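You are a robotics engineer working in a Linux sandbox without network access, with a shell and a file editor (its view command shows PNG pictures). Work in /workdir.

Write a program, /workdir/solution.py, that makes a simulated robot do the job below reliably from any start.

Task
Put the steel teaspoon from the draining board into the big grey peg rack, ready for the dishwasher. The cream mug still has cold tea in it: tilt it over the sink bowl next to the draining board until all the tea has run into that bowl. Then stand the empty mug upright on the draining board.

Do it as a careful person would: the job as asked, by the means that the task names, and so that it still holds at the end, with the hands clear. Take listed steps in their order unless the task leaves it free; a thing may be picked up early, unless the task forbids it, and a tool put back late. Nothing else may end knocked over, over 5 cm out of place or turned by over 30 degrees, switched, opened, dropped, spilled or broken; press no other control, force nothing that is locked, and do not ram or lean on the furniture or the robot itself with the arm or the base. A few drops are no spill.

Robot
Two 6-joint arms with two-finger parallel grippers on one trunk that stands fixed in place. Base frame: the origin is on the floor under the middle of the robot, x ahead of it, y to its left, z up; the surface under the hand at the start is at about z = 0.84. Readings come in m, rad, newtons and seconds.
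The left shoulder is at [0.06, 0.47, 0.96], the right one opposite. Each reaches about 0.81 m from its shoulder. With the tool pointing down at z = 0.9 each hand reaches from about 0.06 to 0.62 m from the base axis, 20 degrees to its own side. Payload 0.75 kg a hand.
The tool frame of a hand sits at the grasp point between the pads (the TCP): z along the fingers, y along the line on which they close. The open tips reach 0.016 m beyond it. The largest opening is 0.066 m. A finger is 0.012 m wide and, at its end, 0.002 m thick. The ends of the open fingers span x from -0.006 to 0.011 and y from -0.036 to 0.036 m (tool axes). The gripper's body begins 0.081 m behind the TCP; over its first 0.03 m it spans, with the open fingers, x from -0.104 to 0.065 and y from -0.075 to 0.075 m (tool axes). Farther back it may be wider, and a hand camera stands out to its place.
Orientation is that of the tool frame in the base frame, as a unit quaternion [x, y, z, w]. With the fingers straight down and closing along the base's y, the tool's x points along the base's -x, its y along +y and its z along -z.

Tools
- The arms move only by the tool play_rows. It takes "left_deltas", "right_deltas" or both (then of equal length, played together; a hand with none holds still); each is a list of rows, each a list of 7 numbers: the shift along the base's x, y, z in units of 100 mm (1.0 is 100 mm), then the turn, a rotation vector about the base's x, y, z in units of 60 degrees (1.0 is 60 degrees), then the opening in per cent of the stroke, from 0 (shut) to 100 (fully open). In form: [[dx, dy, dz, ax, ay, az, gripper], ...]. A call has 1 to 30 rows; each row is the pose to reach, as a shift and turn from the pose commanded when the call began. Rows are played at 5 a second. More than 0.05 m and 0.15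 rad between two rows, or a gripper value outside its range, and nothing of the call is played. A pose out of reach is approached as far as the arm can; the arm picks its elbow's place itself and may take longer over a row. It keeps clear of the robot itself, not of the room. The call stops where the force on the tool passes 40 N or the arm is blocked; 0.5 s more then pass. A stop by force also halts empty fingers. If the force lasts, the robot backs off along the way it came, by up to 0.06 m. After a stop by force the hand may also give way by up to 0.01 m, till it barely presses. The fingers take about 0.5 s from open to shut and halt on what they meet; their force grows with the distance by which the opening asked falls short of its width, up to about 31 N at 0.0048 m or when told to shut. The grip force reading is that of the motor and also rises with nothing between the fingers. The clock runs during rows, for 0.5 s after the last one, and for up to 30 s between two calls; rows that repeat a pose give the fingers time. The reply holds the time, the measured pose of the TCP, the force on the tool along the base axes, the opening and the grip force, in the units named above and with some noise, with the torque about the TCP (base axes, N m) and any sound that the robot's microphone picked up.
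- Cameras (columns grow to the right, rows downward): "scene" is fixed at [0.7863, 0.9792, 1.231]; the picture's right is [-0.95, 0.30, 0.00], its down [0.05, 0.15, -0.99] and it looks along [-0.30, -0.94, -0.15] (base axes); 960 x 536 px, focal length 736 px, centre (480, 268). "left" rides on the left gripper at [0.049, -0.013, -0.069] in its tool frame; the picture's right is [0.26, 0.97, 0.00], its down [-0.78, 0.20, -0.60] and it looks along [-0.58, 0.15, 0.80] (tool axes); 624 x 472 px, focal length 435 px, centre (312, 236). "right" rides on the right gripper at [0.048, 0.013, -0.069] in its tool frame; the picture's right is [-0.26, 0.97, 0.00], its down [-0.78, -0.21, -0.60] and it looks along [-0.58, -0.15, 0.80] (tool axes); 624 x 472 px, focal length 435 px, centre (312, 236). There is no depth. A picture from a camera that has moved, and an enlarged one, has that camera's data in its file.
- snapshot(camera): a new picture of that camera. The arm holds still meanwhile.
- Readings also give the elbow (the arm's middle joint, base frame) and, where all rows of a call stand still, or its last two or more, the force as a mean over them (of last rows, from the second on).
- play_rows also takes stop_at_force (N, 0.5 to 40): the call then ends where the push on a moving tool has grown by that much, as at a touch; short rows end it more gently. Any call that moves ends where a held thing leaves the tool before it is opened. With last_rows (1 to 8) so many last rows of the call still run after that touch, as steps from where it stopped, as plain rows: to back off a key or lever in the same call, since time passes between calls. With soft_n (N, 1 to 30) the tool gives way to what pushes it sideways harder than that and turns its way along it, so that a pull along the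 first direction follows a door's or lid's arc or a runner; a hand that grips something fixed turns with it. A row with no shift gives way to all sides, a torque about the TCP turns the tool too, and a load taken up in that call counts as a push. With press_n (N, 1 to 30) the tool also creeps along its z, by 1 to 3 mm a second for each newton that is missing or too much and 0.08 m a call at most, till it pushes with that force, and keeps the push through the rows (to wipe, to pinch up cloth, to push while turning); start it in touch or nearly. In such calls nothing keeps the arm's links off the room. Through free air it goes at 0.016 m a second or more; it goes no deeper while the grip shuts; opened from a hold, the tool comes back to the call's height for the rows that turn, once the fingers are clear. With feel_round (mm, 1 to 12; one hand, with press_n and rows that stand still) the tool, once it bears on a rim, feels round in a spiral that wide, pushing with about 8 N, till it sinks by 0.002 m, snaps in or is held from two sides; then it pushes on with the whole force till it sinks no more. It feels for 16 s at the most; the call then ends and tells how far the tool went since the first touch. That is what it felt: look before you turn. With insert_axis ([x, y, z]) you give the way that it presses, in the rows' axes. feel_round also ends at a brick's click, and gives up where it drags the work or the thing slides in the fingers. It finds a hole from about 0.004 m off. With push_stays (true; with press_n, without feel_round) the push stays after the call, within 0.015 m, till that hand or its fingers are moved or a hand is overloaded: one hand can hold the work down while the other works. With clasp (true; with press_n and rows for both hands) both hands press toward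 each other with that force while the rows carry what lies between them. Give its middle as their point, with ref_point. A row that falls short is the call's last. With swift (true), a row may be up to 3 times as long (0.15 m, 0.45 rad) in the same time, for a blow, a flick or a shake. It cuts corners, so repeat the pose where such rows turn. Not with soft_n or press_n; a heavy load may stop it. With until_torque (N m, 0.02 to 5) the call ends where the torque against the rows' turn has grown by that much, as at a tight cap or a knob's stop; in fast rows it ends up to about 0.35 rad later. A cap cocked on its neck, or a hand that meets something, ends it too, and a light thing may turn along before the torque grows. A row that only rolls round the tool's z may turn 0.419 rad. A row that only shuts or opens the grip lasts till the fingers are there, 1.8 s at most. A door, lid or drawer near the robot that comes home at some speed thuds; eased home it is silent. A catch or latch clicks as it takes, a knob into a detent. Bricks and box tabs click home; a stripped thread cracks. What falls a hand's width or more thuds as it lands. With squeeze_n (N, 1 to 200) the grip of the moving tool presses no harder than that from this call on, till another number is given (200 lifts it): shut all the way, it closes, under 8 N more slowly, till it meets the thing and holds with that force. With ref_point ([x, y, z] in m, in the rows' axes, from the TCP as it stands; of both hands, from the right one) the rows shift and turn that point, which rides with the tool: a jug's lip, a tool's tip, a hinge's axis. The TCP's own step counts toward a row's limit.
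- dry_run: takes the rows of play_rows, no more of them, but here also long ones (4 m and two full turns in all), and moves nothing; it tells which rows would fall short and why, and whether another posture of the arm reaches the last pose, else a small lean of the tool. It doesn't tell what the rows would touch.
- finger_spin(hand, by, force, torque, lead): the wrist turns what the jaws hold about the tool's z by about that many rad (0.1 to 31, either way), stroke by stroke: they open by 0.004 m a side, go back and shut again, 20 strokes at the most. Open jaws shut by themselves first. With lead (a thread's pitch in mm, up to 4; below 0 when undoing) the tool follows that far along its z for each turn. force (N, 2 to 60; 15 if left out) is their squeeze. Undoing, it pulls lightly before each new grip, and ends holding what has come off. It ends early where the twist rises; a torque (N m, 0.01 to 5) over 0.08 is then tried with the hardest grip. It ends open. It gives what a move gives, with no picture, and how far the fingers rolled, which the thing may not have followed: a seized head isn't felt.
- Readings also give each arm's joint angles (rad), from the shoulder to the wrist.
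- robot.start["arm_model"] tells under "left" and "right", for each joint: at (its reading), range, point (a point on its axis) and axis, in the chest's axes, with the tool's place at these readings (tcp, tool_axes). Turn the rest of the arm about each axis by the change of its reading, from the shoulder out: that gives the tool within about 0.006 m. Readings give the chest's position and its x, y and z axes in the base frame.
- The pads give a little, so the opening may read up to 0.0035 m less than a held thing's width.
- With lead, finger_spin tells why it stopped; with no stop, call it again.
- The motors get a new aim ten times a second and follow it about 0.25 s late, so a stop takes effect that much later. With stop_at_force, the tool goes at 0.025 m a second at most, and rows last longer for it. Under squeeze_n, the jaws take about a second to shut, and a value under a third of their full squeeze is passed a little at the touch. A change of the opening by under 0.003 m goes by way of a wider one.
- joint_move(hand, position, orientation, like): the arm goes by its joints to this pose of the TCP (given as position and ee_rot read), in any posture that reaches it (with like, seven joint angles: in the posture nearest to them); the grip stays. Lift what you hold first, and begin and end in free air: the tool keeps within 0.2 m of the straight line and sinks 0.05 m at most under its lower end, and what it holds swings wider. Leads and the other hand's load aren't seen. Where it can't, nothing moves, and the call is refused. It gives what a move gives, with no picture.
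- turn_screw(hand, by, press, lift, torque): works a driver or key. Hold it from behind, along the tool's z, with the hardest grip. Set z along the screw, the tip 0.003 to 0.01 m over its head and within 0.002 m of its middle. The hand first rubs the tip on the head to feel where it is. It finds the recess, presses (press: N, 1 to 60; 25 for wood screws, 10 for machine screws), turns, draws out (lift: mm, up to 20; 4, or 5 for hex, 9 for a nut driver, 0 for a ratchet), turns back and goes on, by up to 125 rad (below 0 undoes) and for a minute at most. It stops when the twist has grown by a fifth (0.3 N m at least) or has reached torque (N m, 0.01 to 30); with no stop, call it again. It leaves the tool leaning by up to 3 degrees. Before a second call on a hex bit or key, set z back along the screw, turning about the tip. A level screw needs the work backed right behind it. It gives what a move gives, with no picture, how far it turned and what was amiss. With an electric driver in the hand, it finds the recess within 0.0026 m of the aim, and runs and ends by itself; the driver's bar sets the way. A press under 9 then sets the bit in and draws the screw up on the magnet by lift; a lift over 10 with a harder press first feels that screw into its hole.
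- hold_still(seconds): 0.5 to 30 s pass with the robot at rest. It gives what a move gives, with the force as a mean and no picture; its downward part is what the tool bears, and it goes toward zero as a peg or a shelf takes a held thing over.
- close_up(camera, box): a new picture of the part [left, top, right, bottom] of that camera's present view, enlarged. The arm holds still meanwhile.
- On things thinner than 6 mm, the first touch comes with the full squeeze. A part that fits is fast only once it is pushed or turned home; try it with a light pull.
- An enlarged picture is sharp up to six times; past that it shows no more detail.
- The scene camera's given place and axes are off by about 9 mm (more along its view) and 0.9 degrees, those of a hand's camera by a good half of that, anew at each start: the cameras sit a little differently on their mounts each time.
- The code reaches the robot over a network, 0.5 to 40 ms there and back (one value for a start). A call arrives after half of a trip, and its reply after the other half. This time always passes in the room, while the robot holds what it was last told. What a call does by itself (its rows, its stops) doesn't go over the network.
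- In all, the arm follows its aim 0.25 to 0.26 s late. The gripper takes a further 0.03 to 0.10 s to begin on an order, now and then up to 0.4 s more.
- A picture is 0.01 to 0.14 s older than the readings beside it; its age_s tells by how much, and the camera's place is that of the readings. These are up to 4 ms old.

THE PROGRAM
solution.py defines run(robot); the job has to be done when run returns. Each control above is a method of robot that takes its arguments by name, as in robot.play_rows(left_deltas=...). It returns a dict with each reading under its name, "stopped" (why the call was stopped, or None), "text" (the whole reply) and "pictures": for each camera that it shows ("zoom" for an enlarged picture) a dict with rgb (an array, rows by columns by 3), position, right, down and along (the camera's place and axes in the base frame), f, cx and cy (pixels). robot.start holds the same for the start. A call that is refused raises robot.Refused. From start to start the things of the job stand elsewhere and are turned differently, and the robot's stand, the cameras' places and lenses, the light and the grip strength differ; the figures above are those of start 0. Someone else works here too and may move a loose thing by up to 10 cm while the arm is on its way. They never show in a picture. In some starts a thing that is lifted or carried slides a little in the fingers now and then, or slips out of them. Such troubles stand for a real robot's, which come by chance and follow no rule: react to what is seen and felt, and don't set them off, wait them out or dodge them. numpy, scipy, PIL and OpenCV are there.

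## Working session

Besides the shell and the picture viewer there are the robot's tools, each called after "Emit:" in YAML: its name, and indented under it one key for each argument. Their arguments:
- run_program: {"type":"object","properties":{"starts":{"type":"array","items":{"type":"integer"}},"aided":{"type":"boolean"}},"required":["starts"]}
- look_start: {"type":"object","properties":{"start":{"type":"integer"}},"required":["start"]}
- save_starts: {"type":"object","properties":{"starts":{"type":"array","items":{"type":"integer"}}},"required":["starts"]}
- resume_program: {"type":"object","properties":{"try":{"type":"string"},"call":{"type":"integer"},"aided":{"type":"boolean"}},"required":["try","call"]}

Start 0 reads:
time: 0.0
left_position: [0.3971, 0.4694, 1.1252]
left_ee_rot: [0.0, 1.0, 0.001, -0.004]
left_contact_force: [0.0, 1.1, -0.5]
left_wrist_torque: [-0.02, 0.08, -0.01]
left_finger_gap: 0.066
left_grip_force: 0.0
left_joint angles: [0.003, -0.047, 0.0, 1.408, -0.002, 1.791, 0.002]
left_elbow: [0.1059, 0.4699, 1.262]
right_position: [0.3209, -0.2691, 1.1294]
right_ee_rot: [0.003, 1.0, -0.003, -0.002]
right_contact_force: [-0.3, 0.1, -1.3]
right_wrist_torque: [0.02, -0.01, 0.0]
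right_finger_gap: 0.066
right_grip_force: 0.1
right_joint angles: [0.656, -0.07, 0.0, 1.421, 0.0, 1.799, 0.661]
right_elbow: [0.0899, -0.4469, 1.2631]
chest position: [-0.0001, -0.0001, 0.9601]
chest axes: [[1.0, -0.0002, 0.0], [0.0002, 1.0, 0.0], [0.0, 0.0, 1.0]]
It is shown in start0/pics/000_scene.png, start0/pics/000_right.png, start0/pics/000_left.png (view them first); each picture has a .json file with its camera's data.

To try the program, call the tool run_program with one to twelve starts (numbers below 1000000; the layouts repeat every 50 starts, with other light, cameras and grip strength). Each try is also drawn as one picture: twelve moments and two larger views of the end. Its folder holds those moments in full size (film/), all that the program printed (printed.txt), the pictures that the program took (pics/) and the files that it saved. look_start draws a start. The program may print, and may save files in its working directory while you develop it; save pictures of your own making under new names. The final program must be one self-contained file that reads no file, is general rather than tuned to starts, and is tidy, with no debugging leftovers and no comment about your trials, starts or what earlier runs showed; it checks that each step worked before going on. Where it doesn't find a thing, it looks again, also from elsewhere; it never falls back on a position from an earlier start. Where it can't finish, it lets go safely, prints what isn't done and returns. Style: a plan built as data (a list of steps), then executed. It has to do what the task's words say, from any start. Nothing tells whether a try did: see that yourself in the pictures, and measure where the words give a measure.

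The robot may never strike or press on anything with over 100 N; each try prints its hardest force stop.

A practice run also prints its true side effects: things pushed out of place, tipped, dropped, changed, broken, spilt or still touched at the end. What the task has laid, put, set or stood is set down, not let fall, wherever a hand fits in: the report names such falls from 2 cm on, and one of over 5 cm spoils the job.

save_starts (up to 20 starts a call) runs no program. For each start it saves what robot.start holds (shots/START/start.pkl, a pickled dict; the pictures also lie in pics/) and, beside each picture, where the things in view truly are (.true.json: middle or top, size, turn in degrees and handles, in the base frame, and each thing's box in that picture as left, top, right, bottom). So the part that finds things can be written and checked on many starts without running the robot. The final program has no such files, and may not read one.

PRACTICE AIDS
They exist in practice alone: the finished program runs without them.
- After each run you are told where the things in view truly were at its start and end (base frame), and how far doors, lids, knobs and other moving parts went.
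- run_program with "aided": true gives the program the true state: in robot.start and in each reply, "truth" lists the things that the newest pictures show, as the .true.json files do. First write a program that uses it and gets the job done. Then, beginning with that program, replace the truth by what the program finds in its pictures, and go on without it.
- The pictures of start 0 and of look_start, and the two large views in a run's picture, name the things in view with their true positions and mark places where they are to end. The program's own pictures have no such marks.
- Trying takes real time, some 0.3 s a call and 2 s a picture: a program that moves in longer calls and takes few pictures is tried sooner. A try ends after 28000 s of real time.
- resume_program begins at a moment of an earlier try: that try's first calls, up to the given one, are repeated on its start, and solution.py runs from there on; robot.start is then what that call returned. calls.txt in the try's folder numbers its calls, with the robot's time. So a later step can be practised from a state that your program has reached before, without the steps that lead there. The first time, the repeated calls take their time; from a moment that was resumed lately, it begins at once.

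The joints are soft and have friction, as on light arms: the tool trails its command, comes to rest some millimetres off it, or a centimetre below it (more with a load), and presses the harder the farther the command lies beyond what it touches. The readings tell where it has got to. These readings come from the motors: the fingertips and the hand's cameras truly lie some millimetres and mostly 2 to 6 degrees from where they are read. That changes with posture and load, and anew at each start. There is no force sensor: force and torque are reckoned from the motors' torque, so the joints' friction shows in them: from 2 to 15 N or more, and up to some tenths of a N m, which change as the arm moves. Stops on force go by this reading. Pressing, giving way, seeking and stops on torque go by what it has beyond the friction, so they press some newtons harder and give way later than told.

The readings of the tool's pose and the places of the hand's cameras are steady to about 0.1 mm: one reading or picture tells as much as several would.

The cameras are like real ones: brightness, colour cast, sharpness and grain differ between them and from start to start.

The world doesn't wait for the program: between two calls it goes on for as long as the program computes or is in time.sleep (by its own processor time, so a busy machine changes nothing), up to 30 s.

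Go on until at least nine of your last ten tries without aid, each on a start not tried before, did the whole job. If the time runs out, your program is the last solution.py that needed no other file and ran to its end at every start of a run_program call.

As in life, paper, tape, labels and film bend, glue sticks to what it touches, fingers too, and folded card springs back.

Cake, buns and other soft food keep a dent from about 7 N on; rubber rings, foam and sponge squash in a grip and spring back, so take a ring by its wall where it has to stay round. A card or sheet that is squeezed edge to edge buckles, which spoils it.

```bash
cd /workdir; ls -laR . | head -50; for f in start0/pics/*.json; do echo $f; cat $f; echo; done; nproc; free -g; python3 -V; pip list 2>/dev/null
```

```text
.:
total 16
drwxr-xr-x  4 agent agent 4096 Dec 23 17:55 .
drwxr-xr-x 22 root  root  4096 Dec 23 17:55 ..
drwxr-xr-x  2 agent agent 4096 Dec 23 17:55 pics
drwxr-xr-x  3 agent agent 4096 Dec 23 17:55 start0

./pics:
total 8
drwxr-xr-x 2 agent agent 4096 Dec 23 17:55 .
drwxr-xr-x 4 agent agent 4096 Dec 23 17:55 ..

./start0:
total 12
drwxr-xr-x 3 agent agent 4096 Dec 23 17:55 .
drwxr-xr-x 4 agent agent 4096 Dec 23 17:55 ..
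drwxr-xr-x 2 agent agent 4096 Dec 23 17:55 pics

./start0/pics:
total 1636
drwxr-xr-x 2 agent agent   4096 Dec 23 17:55 .
drwxr-xr-x 3 agent agent   4096 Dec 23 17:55 ..
-rw-r--r-- 1 agent agent    198 Jan  1  1970 000_left.json
-rw-r--r-- 1 agent agent 417357 Jan  1  1970 000_left.png
-rw-r--r-- 1 agent agent    197 Jan  1  1970 000_right.json
-rw-r--r-- 1 agent agent 481321 Jan  1  1970 000_right.png
-rw-r--r-- 1 agent agent    196 Jan  1  1970 000_scene.json
-rw-r--r-- 1 agent agent 749839 Jan  1  1970 000_scene.png
start0/pics/000_left.json
{"position": [0.3492, 0.4571, 1.1943], "right": [-0.2554, 0.9668, 0.0046], "down": [0.7808, 0.2035, 0.5908], "along": [0.5702, 0.1545, -0.8068], "f": 435.1, "cx": 312.0, "cy": 236.0, "age_s": 0.043}
start0/pics/000_right.json
{"position": [0.273, -0.2545, 1.1982], "right": [0.2615, 0.9652, -0.006], "down": [0.7772, -0.2069, 0.5943], "along": [0.5723, -0.16, -0.8042], "f": 435.1, "cx": 312.0, "cy": 236.0, "age_s": 0.025}
start0/pics/000_scene.json
{"position": [0.7863, 0.9792, 1.231], "right": [-0.9528, 0.3035, 0.0], "down": [0.0467, 0.1467, -0.9881], "along": [-0.2999, -0.9415, -0.154], "f": 736.3, "cx": 480.0, "cy": 268.0, "age_s": 0.091}
2
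               total        used        free      shared  buff/cache   available
Mem:               3           0           3           0           0           3
Swap:              0           0           0
Python 3.13.15
```

View /workdir/start0/pics/000_scene.png

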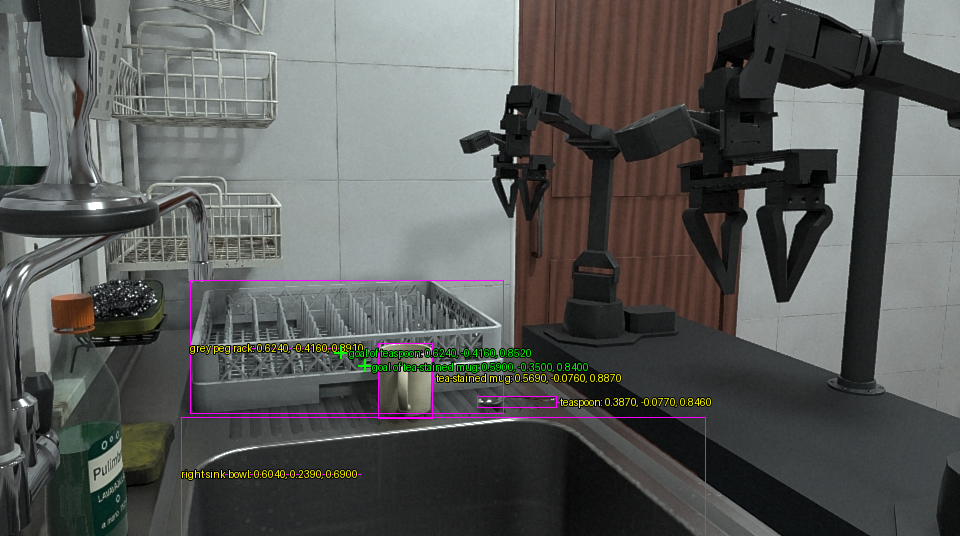

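View /workdir/start0/pics/000_right.png

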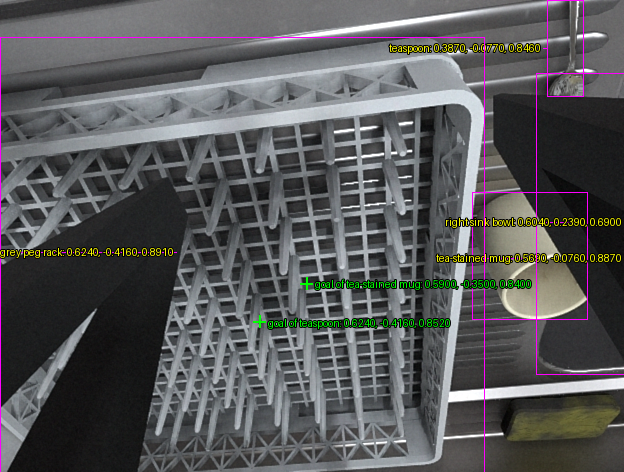

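View /workdir/start0/pics/000_left.png

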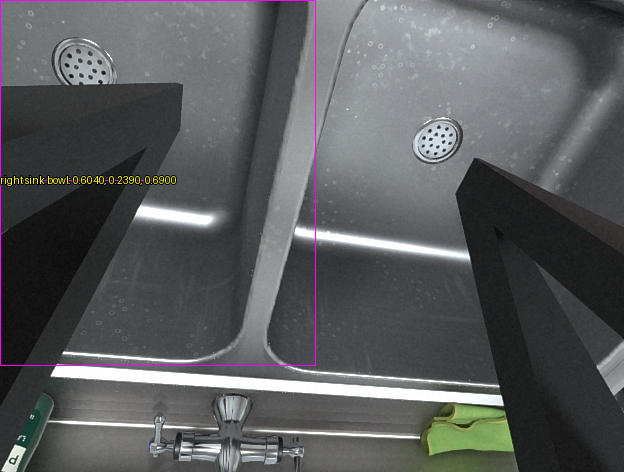

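Emit:
save_starts:
  starts: [0,1,2,3,4,5,6,7,8,9,10,11,12,13,14,15,16,17,18,19]

```text
shots/0: start.pkl, pics/000_scene.true.json, pics/000_right.true.json, pics/000_left.true.json
shots/1: start.pkl, pics/000_scene.true.json, pics/000_right.true.json, pics/000_left.true.json
shots/2: start.pkl, pics/000_scene.true.json, pics/000_right.true.json, pics/000_left.true.json
shots/3: start.pkl, pics/000_scene.true.json, pics/000_right.true.json, pics/000_left.true.json
shots/4: start.pkl, pics/000_scene.true.json, pics/000_right.true.json, pics/000_left.true.json
shots/5: start.pkl, pics/000_scene.true.json, pics/000_right.true.json, pics/000_left.true.json
shots/6: start.pkl, pics/000_scene.true.json, pics/000_right.true.json, pics/000_left.true.json
shots/7: start.pkl, pics/000_scene.true.json, pics/000_right.true.json, pics/000_left.true.json
shots/8: start.pkl, pics/000_scene.true.json, pics/000_right.true.json, pics/000_left.true.json
shots/9: start.pkl, pics/000_scene.true.json, pics/000_right.true.json, pics/000_left.true.json
shots/10: start.pkl, pics/000_scene.true.json, pics/000_right.true.json, pics/000_left.true.json
shots/11: start.pkl, pics/000_scene.true.json, pics/000_right.true.json, pics/000_left.true.json
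shots/12: start.pkl, pics/000_scene.true.json, pics/000_right.true.json, pics/000_left.true.json
shots/13: start.pkl, pics/000_scene.true.json, pics/000_right.true.json, pics/000_left.true.json
shots/14: start.pkl, pics/000_scene.true.json, pics/000_right.true.json, pics/000_left.true.json
shots/15: start.pkl, pics/000_scene.true.json, pics/000_right.true.json, pics/000_left.true.json
shots/16: start.pkl, pics/000_scene.true.json, pics/000_right.true.json, pics/000_left.true.json
shots/17: start.pkl, pics/000_scene.true.json, pics/000_right.true.json, pics/000_left.true.json
shots/18: start.pkl, pics/000_scene.true.json, pics/000_right.true.json, pics/000_left.true.json
shots/19: start.pkl, pics/000_scene.true.json, pics/000_right.true.json, pics/000_left.true.json
```

```bash
cd /workdir; ls -R shots | head -40; python3 -c "
import numpy, scipy, cv2, PIL
print(numpy.__version__, scipy.__version__, cv2.__version__, PIL.__version__)
import pkgutil
print([m.name for m in pkgutil.iter_modules() if 'site' in str(m.module_finder) or 'dist' in str(m.module_finder)])"; which gcc g++ cc
```

```text
shots:
0
1
10
11
12
13
14
15
16
17
18
19
2
3
4
5
6
7
8
9

shots/0:
pics
start.pkl

shots/0/pics:
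000_left.json
000_left.png
000_left.true.json
000_right.json
000_right.png
000_right.true.json
000_scene.json
000_scene.png
000_scene.true.json

shots/1:
pics
start.pkl
2.3.5 1.16.1 4.12.0 12.3.0
['OpenGL', 'PIL', 'absl', 'etils', 'fsspec', 'glfw', 'importlib_resources', 'mujoco', 'numpy', 'scipy', 'typing_extensions', 'zipp']
which: no gcc in (/usr/local/sbin:/usr/local/bin:/usr/sbin:/usr/bin:/sbin:/bin)
which: no g++ in (/usr/local/sbin:/usr/local/bin:/usr/sbin:/usr/bin:/sbin:/bin)
which: no cc in (/usr/local/sbin:/usr/local/bin:/usr/sbin:/usr/bin:/sbin:/bin)
```

```bash
cd /workdir; cat shots/0/pics/*.true.json; echo; python3 -c "
import pickle, numpy as np
s=pickle.load(open('shots/0/start.pkl','rb'))
for k,v in s.items():
    if k=='pictures':
        for c,p in v.items(): print(c,{a:(b if a!='rgb' else b.shape) for a,b in p.items()})
    else: print(k,':',v)
"
```

```text
{"time_s": 0.0, "things": [{"name": "teaspoon", "centre": [0.387, -0.077, 0.846], "size": [0.14, 0.029, 0.014], "yaw": 5.0, "tilt": 1, "foot_top_z": [0.838, 0.854], "handles": [[0.367, -0.079, 0.845]]}, {"name": "grey peg rack", "top": [0.624, -0.416, 0.852], "size": [0.45, 0.45], "yaw": -90.0}, {"name": "tea-stained mug", "centre": [0.569, -0.076, 0.887], "size": [0.116, 0.078, 0.095], "yaw": 75.0, "tilt": 0, "foot_top_z": [0.84, 0.935], "handles": [[0.582, -0.024, 0.895]]}, {"name": "right sink bowl", "centre": [0.604, 0.239, 0.69], "size": [0.524, 0.513, 0.296], "yaw": -90.0, "tilt": 0, "foot_top_z": [0.542, 0.838], "box": [0, 0, 315, 365]}, {"name": "draining board", "top": [0.59, -0.35, 0.84], "size": [0.6, 0.44], "yaw": -90.0}, {"name": "grey peg rack", "centre": [0.624, -0.416, 0.891], "size": [0.5, 0.5, 0.102], "yaw": -90.0, "tilt": 0, "foot_top_z": [0.84, 0.942], "handles": [[0.624, -0.172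, 0.934], [0.624, -0.66, 0.934], [0.38, -0.416, 0.934]]}]}{"time_s": 0.0, "things": [{"name": "teaspoon", "centre": [0.387, -0.077, 0.846], "size": [0.14, 0.029, 0.014], "yaw": 5.0, "tilt": 1, "foot_top_z": [0.838, 0.854], "handles": [[0.367, -0.079, 0.845]], "box": [547, 0, 583, 96]}, {"name": "grey peg rack", "top": [0.624, -0.416, 0.852], "size": [0.45, 0.45], "yaw": -90.0}, {"name": "tea-stained mug", "centre": [0.569, -0.076, 0.887], "size": [0.116, 0.078, 0.095], "yaw": 75.0, "tilt": 0, "foot_top_z": [0.84, 0.935], "handles": [[0.582, -0.024, 0.895]], "box": [472, 192, 587, 319]}, {"name": "right sink bowl", "centre": [0.604, 0.239, 0.69], "size": [0.524, 0.513, 0.296], "yaw": -90.0, "tilt": 0, "foot_top_z": [0.542, 0.838], "box": [536, 73, 624, 374]}, {"name": "draining board", "top": [0.59, -0.35, 0.84], "size": [0.6, 0.44], "yaw": -90.0}, {"name": "grey peg rack", "centre": [0.624, -0.416, 0.891], "size": [0.5, 0.5, 0.102], "yaw": -90.0, "tilt": 0, "foot_top_z": [0.84, 0.942], "handles": [[0.624, -0.172, 0.934], [0.624, -0.66, 0.934], [0.38, -0.416, 0.934]], "box": [0, 37, 484, 472]}]}{"time_s": 0.0, "things": [{"name": "teaspoon", "centre": [0.387, -0.077, 0.846], "size": [0.14, 0.029, 0.014], "yaw": 5.0, "tilt": 1, "foot_top_z": [0.838, 0.854], "handles": [[0.367, -0.079, 0.845]], "box": [477, 396, 556, 407]}, {"name": "grey peg rack", "top": [0.624, -0.416, 0.852], "size": [0.45, 0.45], "yaw": -90.0}, {"name": "tea-stained mug", "centre": [0.569, -0.076, 0.887], "size": [0.116, 0.078, 0.095], "yaw": 75.0, "tilt": 0, "foot_top_z": [0.84, 0.935], "handles": [[0.582, -0.024, 0.895]], "box": [378, 343, 432, 418]}, {"name": "right sink bowl", "centre": [0.604, 0.239, 0.69], "size": [0.524, 0.513, 0.296], "yaw": -90.0, "tilt": 0, "foot_top_z": [0.542, 0.838], "box":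 [181, 417, 705, 536]}, {"name": "draining board", "top": [0.59, -0.35, 0.84], "size": [0.6, 0.44], "yaw": -90.0}, {"name": "grey peg rack", "centre": [0.624, -0.416, 0.891], "size": [0.5, 0.5, 0.102], "yaw": -90.0, "tilt": 0, "foot_top_z": [0.84, 0.942], "handles": [[0.624, -0.172, 0.934], [0.624, -0.66, 0.934], [0.38, -0.416, 0.934]], "box": [190, 280, 503, 413]}]}
stopped : None
text : time: 0.0
left_position: [0.3971, 0.4694, 1.1252]
left_ee_rot: [0.0, 1.0, 0.001, -0.004]
left_contact_force: [0.0, 1.1, -0.5]
left_wrist_torque: [-0.02, 0.08, -0.01]
left_finger_gap: 0.066
left_grip_force: 0.0
left_joint angles: [0.003, -0.047, 0.0, 1.408, -0.002, 1.791, 0.002]
left_elbow: [0.1059, 0.4699, 1.262]
right_position: [0.3209, -0.2691, 1.1294]
right_ee_rot: [0.003, 1.0, -0.003, -0.002]
right_contact_force: [-0.3, 0.1, -1.3]
right_wrist_torque: [0.02, -0.01, 0.0]
right_finger_gap: 0.066
right_grip_force: 0.1
right_joint angles: [0.656, -0.07, 0.0, 1.421, 0.0, 1.799, 0.661]
right_elbow: [0.0899, -0.4469, 1.2631]
chest position: [-0.0001, -0.0001, 0.9601]
chest axes: [[1.0, -0.0002, 0.0], [0.0002, 1.0, 0.0], [0.0, 0.0, 1.0]]
time : 0.0
left_position : [0.3971, 0.4694, 1.1252]
left_ee_rot : [0.0, 1.0, 0.001, -0.004]
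left_contact_force : [0.0, 1.1, -0.5]
left_wrist_torque : [-0.02, 0.08, -0.01]
left_finger_gap : 0.066
left_grip_force : 0.0
left_joint angles : [0.003, -0.047, 0.0, 1.408, -0.002, 1.791, 0.002]
left_elbow : [0.1059, 0.4699, 1.262]
right_position : [0.3209, -0.2691, 1.1294]
right_ee_rot : [0.003, 1.0, -0.003, -0.002]
right_contact_force : [-0.3, 0.1, -1.3]
right_wrist_torque : [0.02, -0.01, 0.0]
right_finger_gap : 0.066
right_grip_force : 0.1
right_joint angles : [0.656, -0.07, 0.0, 1.421, 0.0, 1.799, 0.661]
right_elbow : [0.0899, -0.4469, 1.2631]
chest position : [-0.0001, -0.0001, 0.9601]
chest axes : [[1.0, -0.0002, 0.0], [0.0002, 1.0, 0.0], [0.0, 0.0, 1.0]]
scene {'position': array([0.7863, 0.9792, 1.231 ]), 'right': array([-0.9528,  0.3035,  0.    ]), 'down': array([ 0.0467,  0.1467, -0.9881]), 'along': array([-0.2999, -0.9415, -0.154 ]), 'f': 736.3, 'cx': 480.0, 'cy': 268.0, 'age_s': 0.091, 'rgb': (536, 960, 3)}
right {'position': array([ 0.273 , -0.2545,  1.1982]), 'right': array([ 0.2615,  0.9652, -0.006 ]), 'down': array([ 0.7772, -0.2069,  0.5943]), 'along': array([ 0.5723, -0.16  , -0.8042]), 'f': 435.1, 'cx': 312.0, 'cy': 236.0, 'age_s': 0.025, 'rgb': (472, 624, 3)}
left {'position': array([0.3492, 0.4571, 1.1943]), 'right': array([-0.2554,  0.9668,  0.0046]), 'down': array([0.7808, 0.2035, 0.5908]), 'along': array([ 0.5702,  0.1545, -0.8068]), 'f': 435.1, 'cx': 312.0, 'cy': 236.0, 'age_s': 0.043, 'rgb': (472, 624, 3)}
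arm_model : {'left': {'at': [0.00279, -0.04695, 0.00017, 1.40813, -0.00262, 1.79018, 0.0014], 'range': [[-3.05433, 3.05433], [-1.81514, 1.22173], [0.0, 0.0], [0.03491, 3.10669], [-3.05433, 3.05433], [-1.8326, 2.19911], [-3.05433, 3.05433]], 'point': [[0.06, 0.47, -0.0481], [0.06, 0.47, 0.0], [0.06, 0.47, 0.0], [0.1054, 0.4699, 0.3025], [0.301, 0.4693, 0.3441], [0.3989, 0.4691, 0.3649], [0.3978, 0.4694, 0.2601]], 'axis': [[0.0, 0.0, -1.0], [0.0027, 1.0, 0.0], [0.0, 0.0, 0.0], [0.0027, 1.0, 0.0], [-0.9781, 0.0026, -0.208], [0.0022, 1.0, 0.0025], [0.0098, -0.0026, 0.9999]], 'slides': [False, False, False, False, False, False, False], 'tcp': [0.397, 0.4696, 0.1651], 'tool_axes': [[-1.0, 0.0, 0.009], [0.0, 1.0, 0.0026], [-0.009, 0.0026, -1.0]]}, 'right': {'at': [0.65659, -0.07051, 0.0, 1.4207, -0.00052, 1.79943, 0.66096], 'range': [[-3.05433, 3.05433], [-1.81514, 1.22173], [0.0, 0.0], [0.03491, 3.10669], [-3.05433, 3.05433], [-1.8326, 2.19911], [-3.05433, 3.05433]], 'point': [[0.06, -0.47, -0.048], [0.06, -0.47, 0.0], [0.06, -0.47, 0.0], [0.0903, -0.4466, 0.3035], [0.2449, -0.3275, 0.3472], [0.3222, -0.2679, 0.3691], [0.3215, -0.2685, 0.2644]], 'axis': [[0.0, 0.0, 1.0], [-0.6105, 0.792, 0.0], [0.0, 0.0, 0.0], [-0.6105, 0.792, 0.0], [0.7728, 0.5957, 0.2189], [-0.6104, 0.7921, -0.0005], [-0.006, -0.0053, -1.0]], 'slides': [False, False, False, False, False, False, False], 'tcp': [0.321, -0.269, 0.1694], 'tool_axes': [[-1.0, 0.0052, 0.0052], [0.0052, 1.0, -0.0053], [-0.0052, -0.0053, -1.0]]}}
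```

```bash
cd /workdir; python3 -c "
import pickle, numpy as np, json
for i in range(20):
    s=pickle.load(open(f'shots/{i}/start.pkl','rb'))
    t=json.load(open(f'shots/{i}/pics/000_scene.true.json'))
    print(i, s['left_position'], s['right_position'], s['pictures']['scene']['position'], s['pictures']['scene']['along'], s['pictures']['scene']['f'], s['pictures']['right']['f'])
    print('    ', json.dumps(t))
"
```

```text
0 [0.3971, 0.4694, 1.1252] [0.3209, -0.2691, 1.1294] [0.7863 0.9792 1.231 ] [-0.2999 -0.9415 -0.154 ] 736.3 435.1
     {"time_s": 0.0, "things": [{"name": "teaspoon", "centre": [0.387, -0.077, 0.846], "size": [0.14, 0.029, 0.014], "yaw": 5.0, "tilt": 1, "foot_top_z": [0.838, 0.854], "handles": [[0.367, -0.079, 0.845]], "box": [477, 396, 556, 407]}, {"name": "grey peg rack", "top": [0.624, -0.416, 0.852], "size": [0.45, 0.45], "yaw": -90.0}, {"name": "tea-stained mug", "centre": [0.569, -0.076, 0.887], "size": [0.116, 0.078, 0.095], "yaw": 75.0, "tilt": 0, "foot_top_z": [0.84, 0.935], "handles": [[0.582, -0.024, 0.895]], "box": [378, 343, 432, 418]}, {"name": "right sink bowl", "centre": [0.604, 0.239, 0.69], "size": [0.524, 0.513, 0.296], "yaw": -90.0, "tilt": 0, "foot_top_z": [0.542, 0.838], "box": [181, 417, 705, 536]}, {"name": "draining board", "top": [0.59, -0.35, 0.84], "size": [0.6, 0.44], "yaw": -90.0}, {"name": "grey peg rack", "centre": [0.624, -0.416, 0.891], "size": [0.5, 0.5, 0.102], "yaw": -90.0, "tilt": 0, "foot_top_z": [0.84, 0.942], "handles": [[0.624, -0.172, 0.934], [0.624, -0.66, 0.934], [0.38, -0.416, 0.934]], "box": [190, 280, 503, 413]}]}
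1 [0.3971, 0.4704, 1.1255] [0.3148, -0.2757, 1.1298] [0.6095 1.0153 1.236 ] [-0.2086 -0.9648 -0.1601] 736.3 435.1
     {"time_s": 0.0, "things": [{"name": "teaspoon", "centre": [0.355, -0.076, 0.845], "size": [0.14, 0.029, 0.014], "yaw": 73.0, "tilt": 0, "foot_top_z": [0.838, 0.852], "handles": [[0.35, -0.095, 0.845]], "box": [482, 380, 501, 407]}, {"name": "grey peg rack", "top": [0.566, -0.416, 0.852], "size": [0.45, 0.45], "yaw": -90.0}, {"name": "tea-stained mug", "centre": [0.58, -0.079, 0.887], "size": [0.116, 0.078, 0.095], "yaw": -39.0, "tilt": 0, "foot_top_z": [0.84, 0.935], "handles": [[0.622, -0.113, 0.895]], "box": [317, 340, 385, 415]}, {"name": "right sink bowl", "centre": [0.604, 0.239, 0.69], "size": [0.524, 0.513, 0.296], "yaw": -90.0, "tilt": 0, "foot_top_z": [0.542, 0.838], "box": [90, 411, 599, 536]}, {"name": "draining board", "top": [0.59, -0.35, 0.84], "size": [0.6, 0.44], "yaw": -90.0}, {"name": "grey peg rack", "centre": [0.566, -0.416, 0.891], "size": [0.5, 0.5, 0.102], "yaw": -90.0, "tilt": 0, "foot_top_z": [0.84, 0.942], "handles": [[0.566, -0.172, 0.934], [0.566, -0.66, 0.934], [0.322, -0.416, 0.934]], "box": [197, 270, 501, 399]}]}
2 [0.3003, 0.4702, 1.1581] [0.2899, -0.2039, 1.1536] [0.7468 0.9308 1.3874] [-0.3463 -0.8913 -0.2928] 736.3 435.1
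     {"time_s": 0.0, "things": [{"name": "teaspoon", "centre": [0.33, -0.082, 0.846], "size": [0.14, 0.029, 0.014], "yaw": -68.0, "tilt": 1, "foot_top_z": [0.838, 0.854], "handles": [[0.323, -0.064, 0.845]], "box": [457, 374, 519, 409]}, {"name": "grey peg rack", "top": [0.556, -0.416, 0.852], "size": [0.45, 0.45], "yaw": -90.0}, {"name": "tea-stained mug", "centre": [0.54, -0.094, 0.887], "size": [0.116, 0.078, 0.095], "yaw": 92.0, "tilt": 0, "foot_top_z": [0.84, 0.935], "handles": [[0.538, -0.041, 0.895]], "box": [327, 343, 381, 418]}, {"name": "right sink bowl", "centre": [0.554, 0.239, 0.69], "size": [0.524, 0.513, 0.296], "yaw": -90.0, "tilt": 0, "foot_top_z": [0.542, 0.838], "box": [173, 414, 641, 536]}, {"name": "draining board", "top": [0.54, -0.35, 0.84], "size": [0.6, 0.44], "yaw": -90.0}, {"name": "grey peg rack", "centre": [0.556, -0.416, 0.891], "size": [0.5, 0.5, 0.102], "yaw": -90.0, "tilt": 0, "foot_top_z": [0.84, 0.942], "handles": [[0.556, -0.172, 0.934], [0.556, -0.66, 0.934], [0.312, -0.416, 0.934]], "box": [172, 247, 478, 421]}]}
3 [0.3967, 0.4704, 1.1229] [0.291, -0.2018, 1.1283] [0.6829 0.994  1.315 ] [-0.2322 -0.9441 -0.2339] 736.3 435.1
     {"time_s": 0.0, "things": [{"name": "teaspoon", "centre": [0.436, -0.082, 0.846], "size": [0.14, 0.029, 0.014], "yaw": 2.0, "tilt": 1, "foot_top_z": [0.838, 0.854], "handles": [[0.417, -0.083, 0.845]], "box": [423, 383, 506, 393]}, {"name": "grey peg rack", "top": [0.679, -0.366, 0.852], "size": [0.45, 0.45], "yaw": -90.0}, {"name": "tea-stained mug", "centre": [0.592, -0.049, 0.887], "size": [0.116, 0.078, 0.095], "yaw": 164.0, "tilt": 0, "foot_top_z": [0.84, 0.935], "handles": [[0.54, -0.034, 0.895]], "box": [329, 339, 408, 417]}, {"name": "right sink bowl", "centre": [0.654, 0.289, 0.69], "size": [0.524, 0.513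, 0.296], "yaw": -90.0, "tilt": 0, "foot_top_z": [0.542, 0.838], "box": [97, 422, 585, 536]}, {"name": "draining board", "top": [0.64, -0.3, 0.84], "size": [0.6, 0.44], "yaw": -90.0}]}
4 [0.2836, 0.0631, 1.1268] [0.298, -0.1918, 1.129] [0.6917 0.8559 1.4069] [-0.2488 -0.8955 -0.369 ] 736.3 435.1
     {"time_s": 0.0, "things": [{"name": "teaspoon", "centre": [0.412, -0.026, 0.846], "size": [0.14, 0.029, 0.014], "yaw": -55.0, "tilt": 1, "foot_top_z": [0.838, 0.854], "handles": [[0.401, -0.01, 0.845]], "box": [477, 369, 556, 411]}, {"name": "grey peg rack", "top": [0.67, -0.366, 0.852], "size": [0.45, 0.45], "yaw": -90.0}, {"name": "tea-stained mug", "centre": [0.639, -0.038, 0.887], "size": [0.116, 0.078, 0.095], "yaw": 172.0, "tilt": 0, "foot_top_z": [0.84, 0.935], "handles": [[0.586, -0.031, 0.895]], "box": [307, 336, 396, 425]}, {"name": "right sink bowl", "centre": [0.654, 0.289, 0.69], "size": [0.524, 0.513, 0.296], "yaw": -90.0, "tilt": 0, "foot_top_z": [0.542, 0.838], "box": [119, 419, 614, 536]}, {"name": "draining board", "top": [0.64, -0.3, 0.84], "size": [0.6, 0.44], "yaw": -90.0}]}
5 [0.3004, 0.4693, 1.158] [0.3382, -0.3437, 1.1516] [0.5972 1.0012 1.2394] [-0.2656 -0.9502 -0.1633] 736.3 435.1
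     {"time_s": 0.0, "things": [{"name": "teaspoon", "centre": [0.32, -0.109, 0.847], "size": [0.14, 0.029, 0.014], "yaw": -90.0, "tilt": 0, "foot_top_z": [0.84, 0.854], "handles": [[0.32, -0.09, 0.847]], "box": [449, 390, 479, 424]}, {"name": "grey peg rack", "top": [0.534, -0.433, 0.852], "size": [0.45, 0.45], "yaw": -90.0}, {"name": "tea-stained mug", "centre": [0.417, -0.083, 0.887], "size": [0.116, 0.078, 0.095], "yaw": 18.0, "tilt": 0, "foot_top_z": [0.84, 0.935], "handles": [[0.468, -0.066, 0.895]], "box": [372, 352, 443, 426]}, {"name": "right sink bowl", "centre": [0.554, 0.239, 0.69], "size": [0.524, 0.513, 0.296], "yaw": -90.0, "tilt": 0, "foot_top_z": [0.542, 0.838], "box": [86, 433, 582, 536]}, {"name": "draining board", "top": [0.54, -0.35, 0.84], "size": [0.6, 0.44], "yaw": -90.0}, {"name": "grey peg rack", "centre": [0.534, -0.433, 0.891], "size": [0.5, 0.5, 0.102], "yaw": -90.0, "tilt": 0, "foot_top_z": [0.84, 0.942], "handles": [[0.534, -0.189, 0.934], [0.534, -0.677, 0.934], [0.29, -0.433, 0.934]], "box": [160, 287, 471, 420]}]}
6 [0.2914, 0.0398, 1.1272] [0.2753, -0.2235, 1.1584] [0.468  0.8012 1.3822] [-0.0477 -0.9444 -0.3252] 736.3 435.1
     {"time_s": 0.0, "things": [{"name": "teaspoon", "centre": [0.397, -0.128, 0.846], "size": [0.14, 0.029, 0.014], "yaw": 77.0, "tilt": 1, "foot_top_z": [0.838, 0.854], "handles": [[0.393, -0.147, 0.846]], "box": [494, 401, 520, 450]}, {"name": "grey peg rack", "top": [0.623, -0.466, 0.852], "size": [0.45, 0.45], "yaw": -90.0}, {"name": "tea-stained mug", "centre": [0.589, -0.135, 0.887], "size": [0.116, 0.078, 0.095], "yaw": 9.0, "tilt": 0, "foot_top_z": [0.84, 0.935], "handles": [[0.642, -0.126, 0.895]], "box": [330, 352, 414, 438]}, {"name": "right sink bowl", "centre": [0.603, 0.189, 0.69], "size": [0.524, 0.513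, 0.296], "yaw": -90.0, "tilt": 0, "foot_top_z": [0.542, 0.838], "box": [108, 449, 570, 536]}]}
7 [0.2853, 0.0553, 1.1273] [0.3133, -0.1651, 1.1288] [0.8854 0.8226 1.2919] [-0.4063 -0.8821 -0.2384] 736.3 435.1
     {"time_s": 0.0, "things": [{"name": "teaspoon", "centre": [0.395, 0.0, 0.846], "size": [0.14, 0.029, 0.014], "yaw": -18.0, "tilt": 1, "foot_top_z": [0.838, 0.854], "handles": [[0.376, 0.006, 0.845]], "box": [512, 414, 611, 426]}, {"name": "grey peg rack", "top": [0.631, -0.366, 0.852], "size": [0.45, 0.45], "yaw": -90.0}, {"name": "tea-stained mug", "centre": [0.576, -0.035, 0.887], "size": [0.116, 0.078, 0.095], "yaw": -30.0, "tilt": 0, "foot_top_z": [0.84, 0.935], "handles": [[0.622, -0.061, 0.895]], "box": [387, 359, 474, 449]}, {"name": "right sink bowl", "centre": [0.604, 0.289, 0.69], "size": [0.524, 0.513, 0.296], "yaw": -90.0, "tilt": 0, "foot_top_z": [0.542, 0.838], "box": [217, 434, 755, 536]}, {"name": "draining board", "top": [0.59, -0.3, 0.84], "size": [0.6, 0.44], "yaw": -90.0}]}
8 [0.2859, 0.0507, 1.1263] [0.3023, -0.2895, 1.1675] [0.59   0.8827 1.2113] [-0.2487 -0.9556 -0.1581] 736.3 435.1
     {"time_s": 0.0, "things": [{"name": "teaspoon", "centre": [0.32, -0.09, 0.846], "size": [0.14, 0.029, 0.014], "yaw": -90.0, "tilt": 1, "foot_top_z": [0.838, 0.854], "handles": [[0.32, -0.07, 0.846]], "box": [481, 384, 516, 423]}, {"name": "grey peg rack", "top": [0.534, -0.416, 0.852], "size": [0.45, 0.45], "yaw": -90.0}, {"name": "tea-stained mug", "centre": [0.527, -0.074, 0.887], "size": [0.116, 0.078, 0.095], "yaw": 48.0, "tilt": 0, "foot_top_z": [0.84, 0.935], "handles": [[0.563, -0.034, 0.895]], "box": [323, 343, 391, 427]}, {"name": "right sink bowl", "centre": [0.554, 0.239, 0.69], "size": [0.524, 0.513, 0.296], "yaw": -90.0, "tilt": 0, "foot_top_z":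 [0.542, 0.838], "box": [75, 426, 631, 536]}, {"name": "draining board", "top": [0.54, -0.35, 0.84], "size": [0.6, 0.44], "yaw": -90.0}, {"name": "grey peg rack", "centre": [0.534, -0.416, 0.891], "size": [0.5, 0.5, 0.102], "yaw": -90.0, "tilt": 0, "foot_top_z": [0.84, 0.942], "handles": [[0.534, -0.172, 0.934], [0.534, -0.66, 0.934], [0.29, -0.416, 0.934]], "box": [163, 274, 505, 414]}]}
9 [0.3965, 0.4704, 1.1246] [0.287, -0.2069, 1.1292] [0.7799 0.8891 1.5095] [-0.2991 -0.8627 -0.4079] 736.3 435.1
     {"time_s": 0.0, "things": [{"name": "teaspoon", "centre": [0.396, -0.09, 0.846], "size": [0.14, 0.029, 0.014], "yaw": -90.0, "tilt": 1, "foot_top_z": [0.838, 0.854], "handles": [[0.396, -0.07, 0.846]], "box": [488, 354, 524, 404]}, {"name": "grey peg rack", "top": [0.61, -0.416, 0.852], "size": [0.45, 0.45], "yaw": -90.0}, {"name": "tea-stained mug", "centre": [0.484, -0.053, 0.887], "size": [0.116, 0.078, 0.095], "yaw": -180.0, "tilt": 0, "foot_top_z": [0.84, 0.935], "handles": [[0.43, -0.053, 0.895]], "box": [423, 338, 498, 418]}, {"name": "right sink bowl", "centre": [0.603, 0.239, 0.69], "size": [0.524, 0.513, 0.296], "yaw": -90.0, "tilt": 0, "foot_top_z": [0.542, 0.838], "box": [206, 406, 654, 536]}]}
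10 [0.2869, 0.0476, 1.1269] [0.3205, -0.2689, 1.1297] [0.8439 0.7996 1.3077] [-0.4504 -0.8562 -0.253 ] 736.3 435.1
     {"time_s": 0.0, "things": [{"name": "teaspoon", "centre": [0.383, -0.09, 0.846], "size": [0.14, 0.029, 0.014], "yaw": -90.0, "tilt": 1, "foot_top_z": [0.838, 0.854], "handles": [[0.383, -0.07, 0.846]], "box": [447, 370, 495, 413]}, {"name": "grey peg rack", "top": [0.597, -0.416, 0.852], "size": [0.45, 0.45], "yaw": -90.0}, {"name": "tea-stained mug", "centre": [0.57, -0.085, 0.887], "size": [0.116, 0.078, 0.095], "yaw": -89.0, "tilt": 0, "foot_top_z": [0.84, 0.935], "handles": [[0.572, -0.138, 0.895]], "box": [324, 350, 384, 438]}, {"name": "right sink bowl", "centre": [0.603, 0.239, 0.69], "size": [0.524, 0.513, 0.296], "yaw": -90.0, "tilt": 0, "foot_top_z": [0.542, 0.838], "box": [127, 417, 675, 536]}, {"name": "draining board", "top": [0.59, -0.35, 0.84], "size": [0.6, 0.44], "yaw": -90.0}, {"name": "grey peg rack", "centre": [0.597, -0.416, 0.891], "size": [0.5, 0.5, 0.102], "yaw": -90.0, "tilt": 0, "foot_top_z": [0.84, 0.942], "handles": [[0.597, -0.172, 0.934], [0.597, -0.66, 0.934], [0.353, -0.416, 0.934]], "box": [110, 246, 464, 423]}]}
11 [0.2853, 0.0559, 1.1267] [0.3103, -0.2803, 1.1295] [-0.4071 -0.7109  1.2669] [ 0.8061  0.5552 -0.2046] 736.3 435.1
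     {"time_s": 0.0, "things": [{"name": "teaspoon", "centre": [0.355, -0.082, 0.846], "size": [0.14, 0.029, 0.014], "yaw": 74.0, "tilt": 1, "foot_top_z": [0.838, 0.853], "handles": [[0.35, -0.101, 0.845]], "box": [388, 406, 449, 444]}, {"name": "grey peg rack", "top": [0.629, -0.416, 0.852], "size": [0.45, 0.45], "yaw": -90.0}, {"name": "tea-stained mug", "centre": [0.507, -0.107, 0.887], "size": [0.116, 0.078, 0.095], "yaw": -172.0, "tilt": 0, "foot_top_z": [0.84, 0.935], "handles": [[0.454, -0.114, 0.895]], "box": [471, 330, 523, 401]}, {"name": "right sink bowl", "centre": [0.603, 0.239, 0.69], "size": [0.524, 0.513, 0.296], "yaw": -90.0, "tilt": 0, "foot_top_z": [0.542, 0.838], "box": [186, 306, 536, 413]}, {"name": "draining board", "top": [0.59, -0.35, 0.84], "size": [0.6, 0.44], "yaw": -90.0}, {"name": "grey peg rack", "centre": [0.629, -0.416, 0.891], "size": [0.5, 0.5, 0.102], "yaw": -90.0, "tilt": 0, "foot_top_z": [0.84, 0.942], "handles": [[0.629, -0.172, 0.934], [0.629, -0.66, 0.934], [0.385, -0.416, 0.934]], "box": [483, 298, 930, 536]}]}
12 [0.3967, 0.4697, 1.125] [0.3122, -0.2791, 1.129] [-0.4776 -0.7061  1.2688] [ 0.862   0.451  -0.2314] 736.3 435.1
     {"time_s": 0.0, "things": [{"name": "teaspoon", "centre": [0.336, -0.124, 0.846], "size": [0.14, 0.029, 0.014], "yaw": 12.0, "tilt": 1, "foot_top_z": [0.838, 0.854], "handles": [[0.317, -0.128, 0.845]], "box": [350, 388, 392, 431]}, {"name": "grey peg rack", "top": [0.581, -0.466, 0.852], "size": [0.45, 0.45], "yaw": -90.0}, {"name": "tea-stained mug", "centre": [0.469, -0.127, 0.887], "size": [0.116, 0.078, 0.095], "yaw": -81.0, "tilt": 0, "foot_top_z": [0.84, 0.935], "handles": [[0.477, -0.18, 0.895]], "box": [382, 317, 450, 389]}, {"name": "right sink bowl", "centre": [0.554, 0.189, 0.69], "size": [0.524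, 0.513, 0.296], "yaw": -90.0, "tilt": 0, "foot_top_z": [0.542, 0.838], "box": [104, 298, 471, 410]}, {"name": "draining board", "top": [0.54, -0.4, 0.84], "size": [0.6, 0.44], "yaw": -90.0}, {"name": "grey peg rack", "centre": [0.581, -0.466, 0.891], "size": [0.5, 0.5, 0.102], "yaw": -90.0, "tilt": 0, "foot_top_z": [0.84, 0.942], "handles": [[0.581, -0.222, 0.934], [0.581, -0.71, 0.934], [0.337, -0.466, 0.934]], "box": [428, 280, 839, 510]}]}
13 [0.3967, 0.4696, 1.1249] [0.3834, -0.4057, 1.1292] [-0.5502 -0.645   1.2729] [ 0.887   0.4024 -0.2265] 736.3 435.1
     {"time_s": 0.0, "things": [{"name": "teaspoon", "centre": [0.327, -0.127, 0.845], "size": [0.14, 0.029, 0.014], "yaw": -123.0, "tilt": 1, "foot_top_z": [0.838, 0.852], "handles": [[0.337, -0.111, 0.845]], "box": [384, 386, 433, 415]}, {"name": "grey peg rack", "top": [0.557, -0.466, 0.852], "size": [0.45, 0.45], "yaw": -90.0}, {"name": "tea-stained mug", "centre": [0.465, -0.135, 0.887], "size": [0.116, 0.078, 0.095], "yaw": 90.0, "tilt": 0, "foot_top_z": [0.84, 0.935], "handles": [[0.465, -0.082, 0.895]], "box": [420, 308, 488, 380]}, {"name": "right sink bowl", "centre": [0.554, 0.189, 0.69], "size": [0.524, 0.513, 0.296], "yaw": -90.0, "tilt": 0, "foot_top_z": [0.542, 0.838], "box": [130, 292, 489, 398]}, {"name": "draining board", "top": [0.54, -0.4, 0.84], "size": [0.6, 0.44], "yaw": -90.0}, {"name": "grey peg rack", "centre": [0.557, -0.466, 0.891], "size": [0.5, 0.5, 0.102], "yaw": -90.0, "tilt": 0, "foot_top_z": [0.84, 0.942], "handles": [[0.557, -0.222, 0.934], [0.557, -0.71, 0.934], [0.313, -0.466, 0.934]], "box": [461, 274, 865, 487]}, {"name": "dishwasher start key", "centre": [0.261, -0.59, 0.776], "handles": [[0.259, -0.59, 0.776]], "moves": "slides", "axis": [1.0, 0.0, 0.0], "now": -0.0, "shut_open":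 [0.0, 0.002], "box": [725, 527, 743, 536]}, {"name": "lower wire basket", "centre": [0.808, -0.522, 1.112], "size": [0.412, 0.26, 0.135], "yaw": -90.0, "tilt": 0, "foot_top_z": [1.044, 1.18], "handles": [[0.823, -0.319, 1.176], [0.823, -0.725, 1.176]], "box": [612, 149, 878, 249]}]}
14 [0.2861, 0.0526, 1.1269] [0.2599, -0.1282, 1.129] [0.3767 1.1668 1.6017] [ 0.0901 -0.9148 -0.3937] 736.3 435.1
     {"time_s": 0.0, "things": [{"name": "teaspoon", "centre": [0.356, -0.028, 0.845], "size": [0.14, 0.029, 0.014], "yaw": 71.0, "tilt": 0, "foot_top_z": [0.838, 0.852], "handles": [[0.35, -0.046, 0.845]], "box": [534, 392, 564, 428]}, {"name": "grey peg rack", "top": [0.61, -0.366, 0.852], "size": [0.45, 0.45], "yaw": -90.0}, {"name": "tea-stained mug", "centre": [0.545, -0.033, 0.887], "size": [0.116, 0.078, 0.095], "yaw": -152.0, "tilt": 0, "foot_top_z": [0.84, 0.935], "handles": [[0.498, -0.058, 0.895]], "box": [419, 352, 479, 417]}, {"name": "right sink bowl", "centre": [0.604, 0.289, 0.69], "size": [0.524, 0.513, 0.296], "yaw": -90.0, "tilt": 0, "foot_top_z": [0.542, 0.838], "box": [203, 417, 556, 536]}, {"name": "draining board", "top": [0.59, -0.3, 0.84], "size": [0.6, 0.44], "yaw": -90.0}]}
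15 [0.2816, 0.0708, 1.1275] [0.3106, -0.2808, 1.1715] [0.5038 0.8126 1.4784] [-0.1114 -0.8964 -0.4289] 736.3 435.1
     {"time_s": 0.0, "things": [{"name": "teaspoon", "centre": [0.395, -0.08, 0.846], "size": [0.14, 0.029, 0.014], "yaw": 106.0, "tilt": 1, "foot_top_z": [0.838, 0.854], "handles": [[0.401, -0.098, 0.846]], "box": [465, 369, 509, 418]}, {"name": "grey peg rack", "top": [0.616, -0.43, 0.852], "size": [0.45, 0.45], "yaw": 90.0}, {"name": "tea-stained mug", "centre": [0.568, -0.104, 0.887], "size": [0.116, 0.078, 0.095], "yaw": -28.0, "tilt": 0, "foot_top_z": [0.84, 0.935], "handles": [[0.615, -0.129, 0.895]], "box": [329, 327, 404, 410]}, {"name": "right sink bowl", "centre": [0.604, 0.239, 0.69], "size": [0.524, 0.513, 0.296], "yaw": -90.0, "tilt": 0, "foot_top_z": [0.542, 0.838], "box": [111, 420, 557, 536]}, {"name": "draining board", "top": [0.59, -0.35, 0.84], "size": [0.6, 0.44], "yaw": -90.0}]}
16 [0.2931, 0.0358, 1.1269] [0.3067, -0.1766, 1.1295] [0.7441 0.8327 1.4545] [-0.2311 -0.8799 -0.4151] 736.3 435.1
     {"time_s": 0.0, "things": [{"name": "teaspoon", "centre": [0.446, -0.004, 0.846], "size": [0.14, 0.029, 0.014], "yaw": -176.0, "tilt": 1, "foot_top_z": [0.838, 0.854], "handles": [[0.465, -0.002, 0.846]], "box": [493, 387, 584, 413]}, {"name": "grey peg rack", "top": [0.684, -0.366, 0.852], "size": [0.45, 0.45], "yaw": -90.0}, {"name": "tea-stained mug", "centre": [0.62, -0.053, 0.887], "size": [0.116, 0.078, 0.095], "yaw": -13.0, "tilt": 0, "foot_top_z": [0.84, 0.935], "handles": [[0.673, -0.065, 0.895]], "box": [371, 330, 453, 415]}, {"name": "right sink bowl", "centre": [0.654, 0.289, 0.69], "size": [0.524, 0.513, 0.296], "yaw": -90.0, "tilt": 0, "foot_top_z": [0.542, 0.838], "box": [188, 419, 658, 536]}, {"name": "draining board", "top": [0.64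, -0.3, 0.84], "size": [0.6, 0.44], "yaw": -90.0}]}
17 [0.3969, 0.4694, 1.1251] [0.3112, -0.2796, 1.1295] [0.5824 0.9748 1.3829] [-0.1821 -0.9448 -0.2725] 736.3 435.1
     {"time_s": 0.0, "things": [{"name": "teaspoon", "centre": [0.388, -0.151, 0.846], "size": [0.14, 0.029, 0.014], "yaw": 172.0, "tilt": 3, "foot_top_z": [0.837, 0.855], "handles": [[0.407, -0.153, 0.846]], "box": [432, 383, 513, 394]}, {"name": "grey peg rack", "top": [0.603, -0.466, 0.852], "size": [0.45, 0.45], "yaw": -90.0}, {"name": "tea-stained mug", "centre": [0.572, -0.162, 0.887], "size": [0.116, 0.078, 0.095], "yaw": 0.0, "tilt": 0, "foot_top_z": [0.84, 0.935], "handles": [[0.626, -0.162, 0.895]], "box": [327, 336, 397, 406]}, {"name": "right sink bowl", "centre": [0.603, 0.189, 0.69], "size": [0.524, 0.513, 0.296], "yaw": -90.0, "tilt": 0, "foot_top_z": [0.542, 0.838], "box": [131, 415, 566, 536]}, {"name": "draining board", "top": [0.59, -0.4, 0.84], "size": [0.6, 0.44], "yaw": -90.0}, {"name": "grey peg rack", "centre": [0.603, -0.466, 0.891], "size": [0.5, 0.5, 0.102], "yaw": -90.0, "tilt": 0, "foot_top_z": [0.84, 0.942], "handles": [[0.603, -0.222, 0.934], [0.603, -0.71, 0.934], [0.359, -0.466, 0.934]], "box": [192, 253, 483, 398]}]}
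18 [0.3973, 0.4695, 1.1238] [0.2776, -0.2195, 1.1292] [0.6462 0.9642 1.39  ] [-0.2138 -0.9361 -0.2793] 736.3 435.1
     {"time_s": 0.0, "things": [{"name": "teaspoon", "centre": [0.41, -0.13, 0.846], "size": [0.14, 0.029, 0.014], "yaw": 103.0, "tilt": 1, "foot_top_z": [0.838, 0.854], "handles": [[0.414, -0.149, 0.846]], "box": [447, 372, 487, 406]}, {"name": "grey peg rack", "top": [0.631, -0.466, 0.852], "size": [0.45, 0.45], "yaw": -90.0}, {"name": "tea-stained mug", "centre": [0.594, -0.153, 0.887], "size": [0.116, 0.078, 0.095], "yaw": 178.0, "tilt": 0, "foot_top_z": [0.84, 0.935], "handles": [[0.541, -0.152, 0.895]], "box": [313, 332, 387, 405]}, {"name": "right sink bowl", "centre": [0.604, 0.189, 0.69], "size": [0.524, 0.513, 0.296], "yaw": -90.0, "tilt": 0, "foot_top_z": [0.542, 0.838], "box": [138, 407, 590, 536]}]}
19 [0.3973, 0.4704, 1.1253] [0.3038, -0.288, 1.129] [0.7089 0.9528 1.3905] [-0.2586 -0.9212 -0.2906] 736.3 435.1
     {"time_s": 0.0, "things": [{"name": "teaspoon", "centre": [0.33, -0.065, 0.846], "size": [0.14, 0.029, 0.014], "yaw": 146.0, "tilt": 1, "foot_top_z": [0.838, 0.854], "handles": [[0.346, -0.076, 0.846]], "box": [505, 398, 588, 413]}, {"name": "grey peg rack", "top": [0.58, -0.416, 0.852], "size": [0.45, 0.45], "yaw": -90.0}, {"name": "tea-stained mug", "centre": [0.56, -0.101, 0.887], "size": [0.116, 0.078, 0.095], "yaw": -14.0, "tilt": 0, "foot_top_z": [0.84, 0.935], "handles": [[0.612, -0.114, 0.895]], "box": [363, 348, 437, 423]}, {"name": "right sink bowl", "centre": [0.554, 0.239, 0.69], "size": [0.524, 0.513, 0.296], "yaw": -90.0, "tilt": 0, "foot_top_z": [0.542, 0.838], "box": [227, 422, 674, 536]}, {"name": "draining board", "top": [0.54, -0.35, 0.84], "size": [0.6, 0.44], "yaw": -90.0}, {"name": "grey peg rack", "centre": [0.58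, -0.416, 0.891], "size": [0.5, 0.5, 0.102], "yaw": -90.0, "tilt": 0, "foot_top_z": [0.84, 0.942], "handles": [[0.58, -0.172, 0.934], [0.58, -0.66, 0.934], [0.336, -0.416, 0.934]], "box": [224, 256, 523, 414]}]}
```

Emit:
save_starts:
  starts: [20,21,22,23,24,25,26,27,28,29,30,31,32,33,34,35,36,37,38,39]

```text
shots/20: start.pkl, pics/000_scene.true.json, pics/000_right.true.json, pics/000_left.true.json
shots/21: start.pkl, pics/000_scene.true.json, pics/000_right.true.json, pics/000_left.true.json
shots/22: start.pkl, pics/000_scene.true.json, pics/000_right.true.json, pics/000_left.true.json
shots/23: start.pkl, pics/000_scene.true.json, pics/000_right.true.json, pics/000_left.true.json
shots/24: start.pkl, pics/000_scene.true.json, pics/000_right.true.json, pics/000_left.true.json
shots/25: start.pkl, pics/000_scene.true.json, pics/000_right.true.json, pics/000_left.true.json
shots/26: start.pkl, pics/000_scene.true.json, pics/000_right.true.json, pics/000_left.true.json
shots/27: start.pkl, pics/000_scene.true.json, pics/000_right.true.json, pics/000_left.true.json
shots/28: start.pkl, pics/000_scene.true.json, pics/000_right.true.json, pics/000_left.true.json
shots/29: start.pkl, pics/000_scene.true.json, pics/000_right.true.json, pics/000_left.true.json
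shots/30: start.pkl, pics/000_scene.true.json, pics/000_right.true.json, pics/000_left.true.json
shots/31: start.pkl, pics/000_scene.true.json, pics/000_right.true.json, pics/000_left.true.json
shots/32: start.pkl, pics/000_scene.true.json, pics/000_right.true.json, pics/000_left.true.json
shots/33: start.pkl, pics/000_scene.true.json, pics/000_right.true.json, pics/000_left.true.json
shots/34: start.pkl, pics/000_scene.true.json, pics/000_right.true.json, pics/000_left.true.json
shots/35: start.pkl, pics/000_scene.true.json, pics/000_right.true.json, pics/000_left.true.json
shots/36: start.pkl, pics/000_scene.true.json, pics/000_right.true.json, pics/000_left.true.json
shots/37: start.pkl, pics/000_scene.true.json, pics/000_right.true.json, pics/000_left.true.json
shots/38: start.pkl, pics/000_scene.true.json, pics/000_right.true.json, pics/000_left.true.json
shots/39: start.pkl, pics/000_scene.true.json, pics/000_right.true.json, pics/000_left.true.json
```

```bash
cd /workdir; mkdir -p dev; cat > dev/mont.py <<'E'
import sys, cv2, numpy as np
def mont(files, out, cols=3, w=640):
    ims=[]
    for f in files:
        im=cv2.imread(f) if isinstance(f,str) else f
        h=int(im.shape[0]*w/im.shape[1])
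        im=cv2.resize(im,(w,h),interpolation=cv2.INTER_AREA)
        if isinstance(f,str): cv2.putText(im,f[-34:],(4,14),cv2.FONT_HERSHEY_SIMPLEX,0.45,(0,255,255),1)
        ims.append(im)
    H=max(i.shape[0] for i in ims)
    ims=[np.pad(i,((0,H-i.shape[0]),(0,0),(0,0))) for i in ims]
    while len(ims)%cols: ims.append(np.zeros_like(ims[0]))
    cv2.imwrite(out,np.vstack([np.hstack(ims[i:i+cols]) for i in range(0,len(ims),cols)]))
if __name__=='__main__':
    mont(sys.argv[4:],sys.argv[1],int(sys.argv[2]),int(sys.argv[3]))
E
python3 dev/mont.py dev/m1.png 3 640 shots/{1,2,3,4,5,6,7,8,9,10,11,13}/pics/000_scene.png
python3 dev/mont.py dev/m2.png 4 480 shots/{1,2,3,4,5,6,7,8,9,10,11,13}/pics/000_right.png
```

```text
(no output)
```

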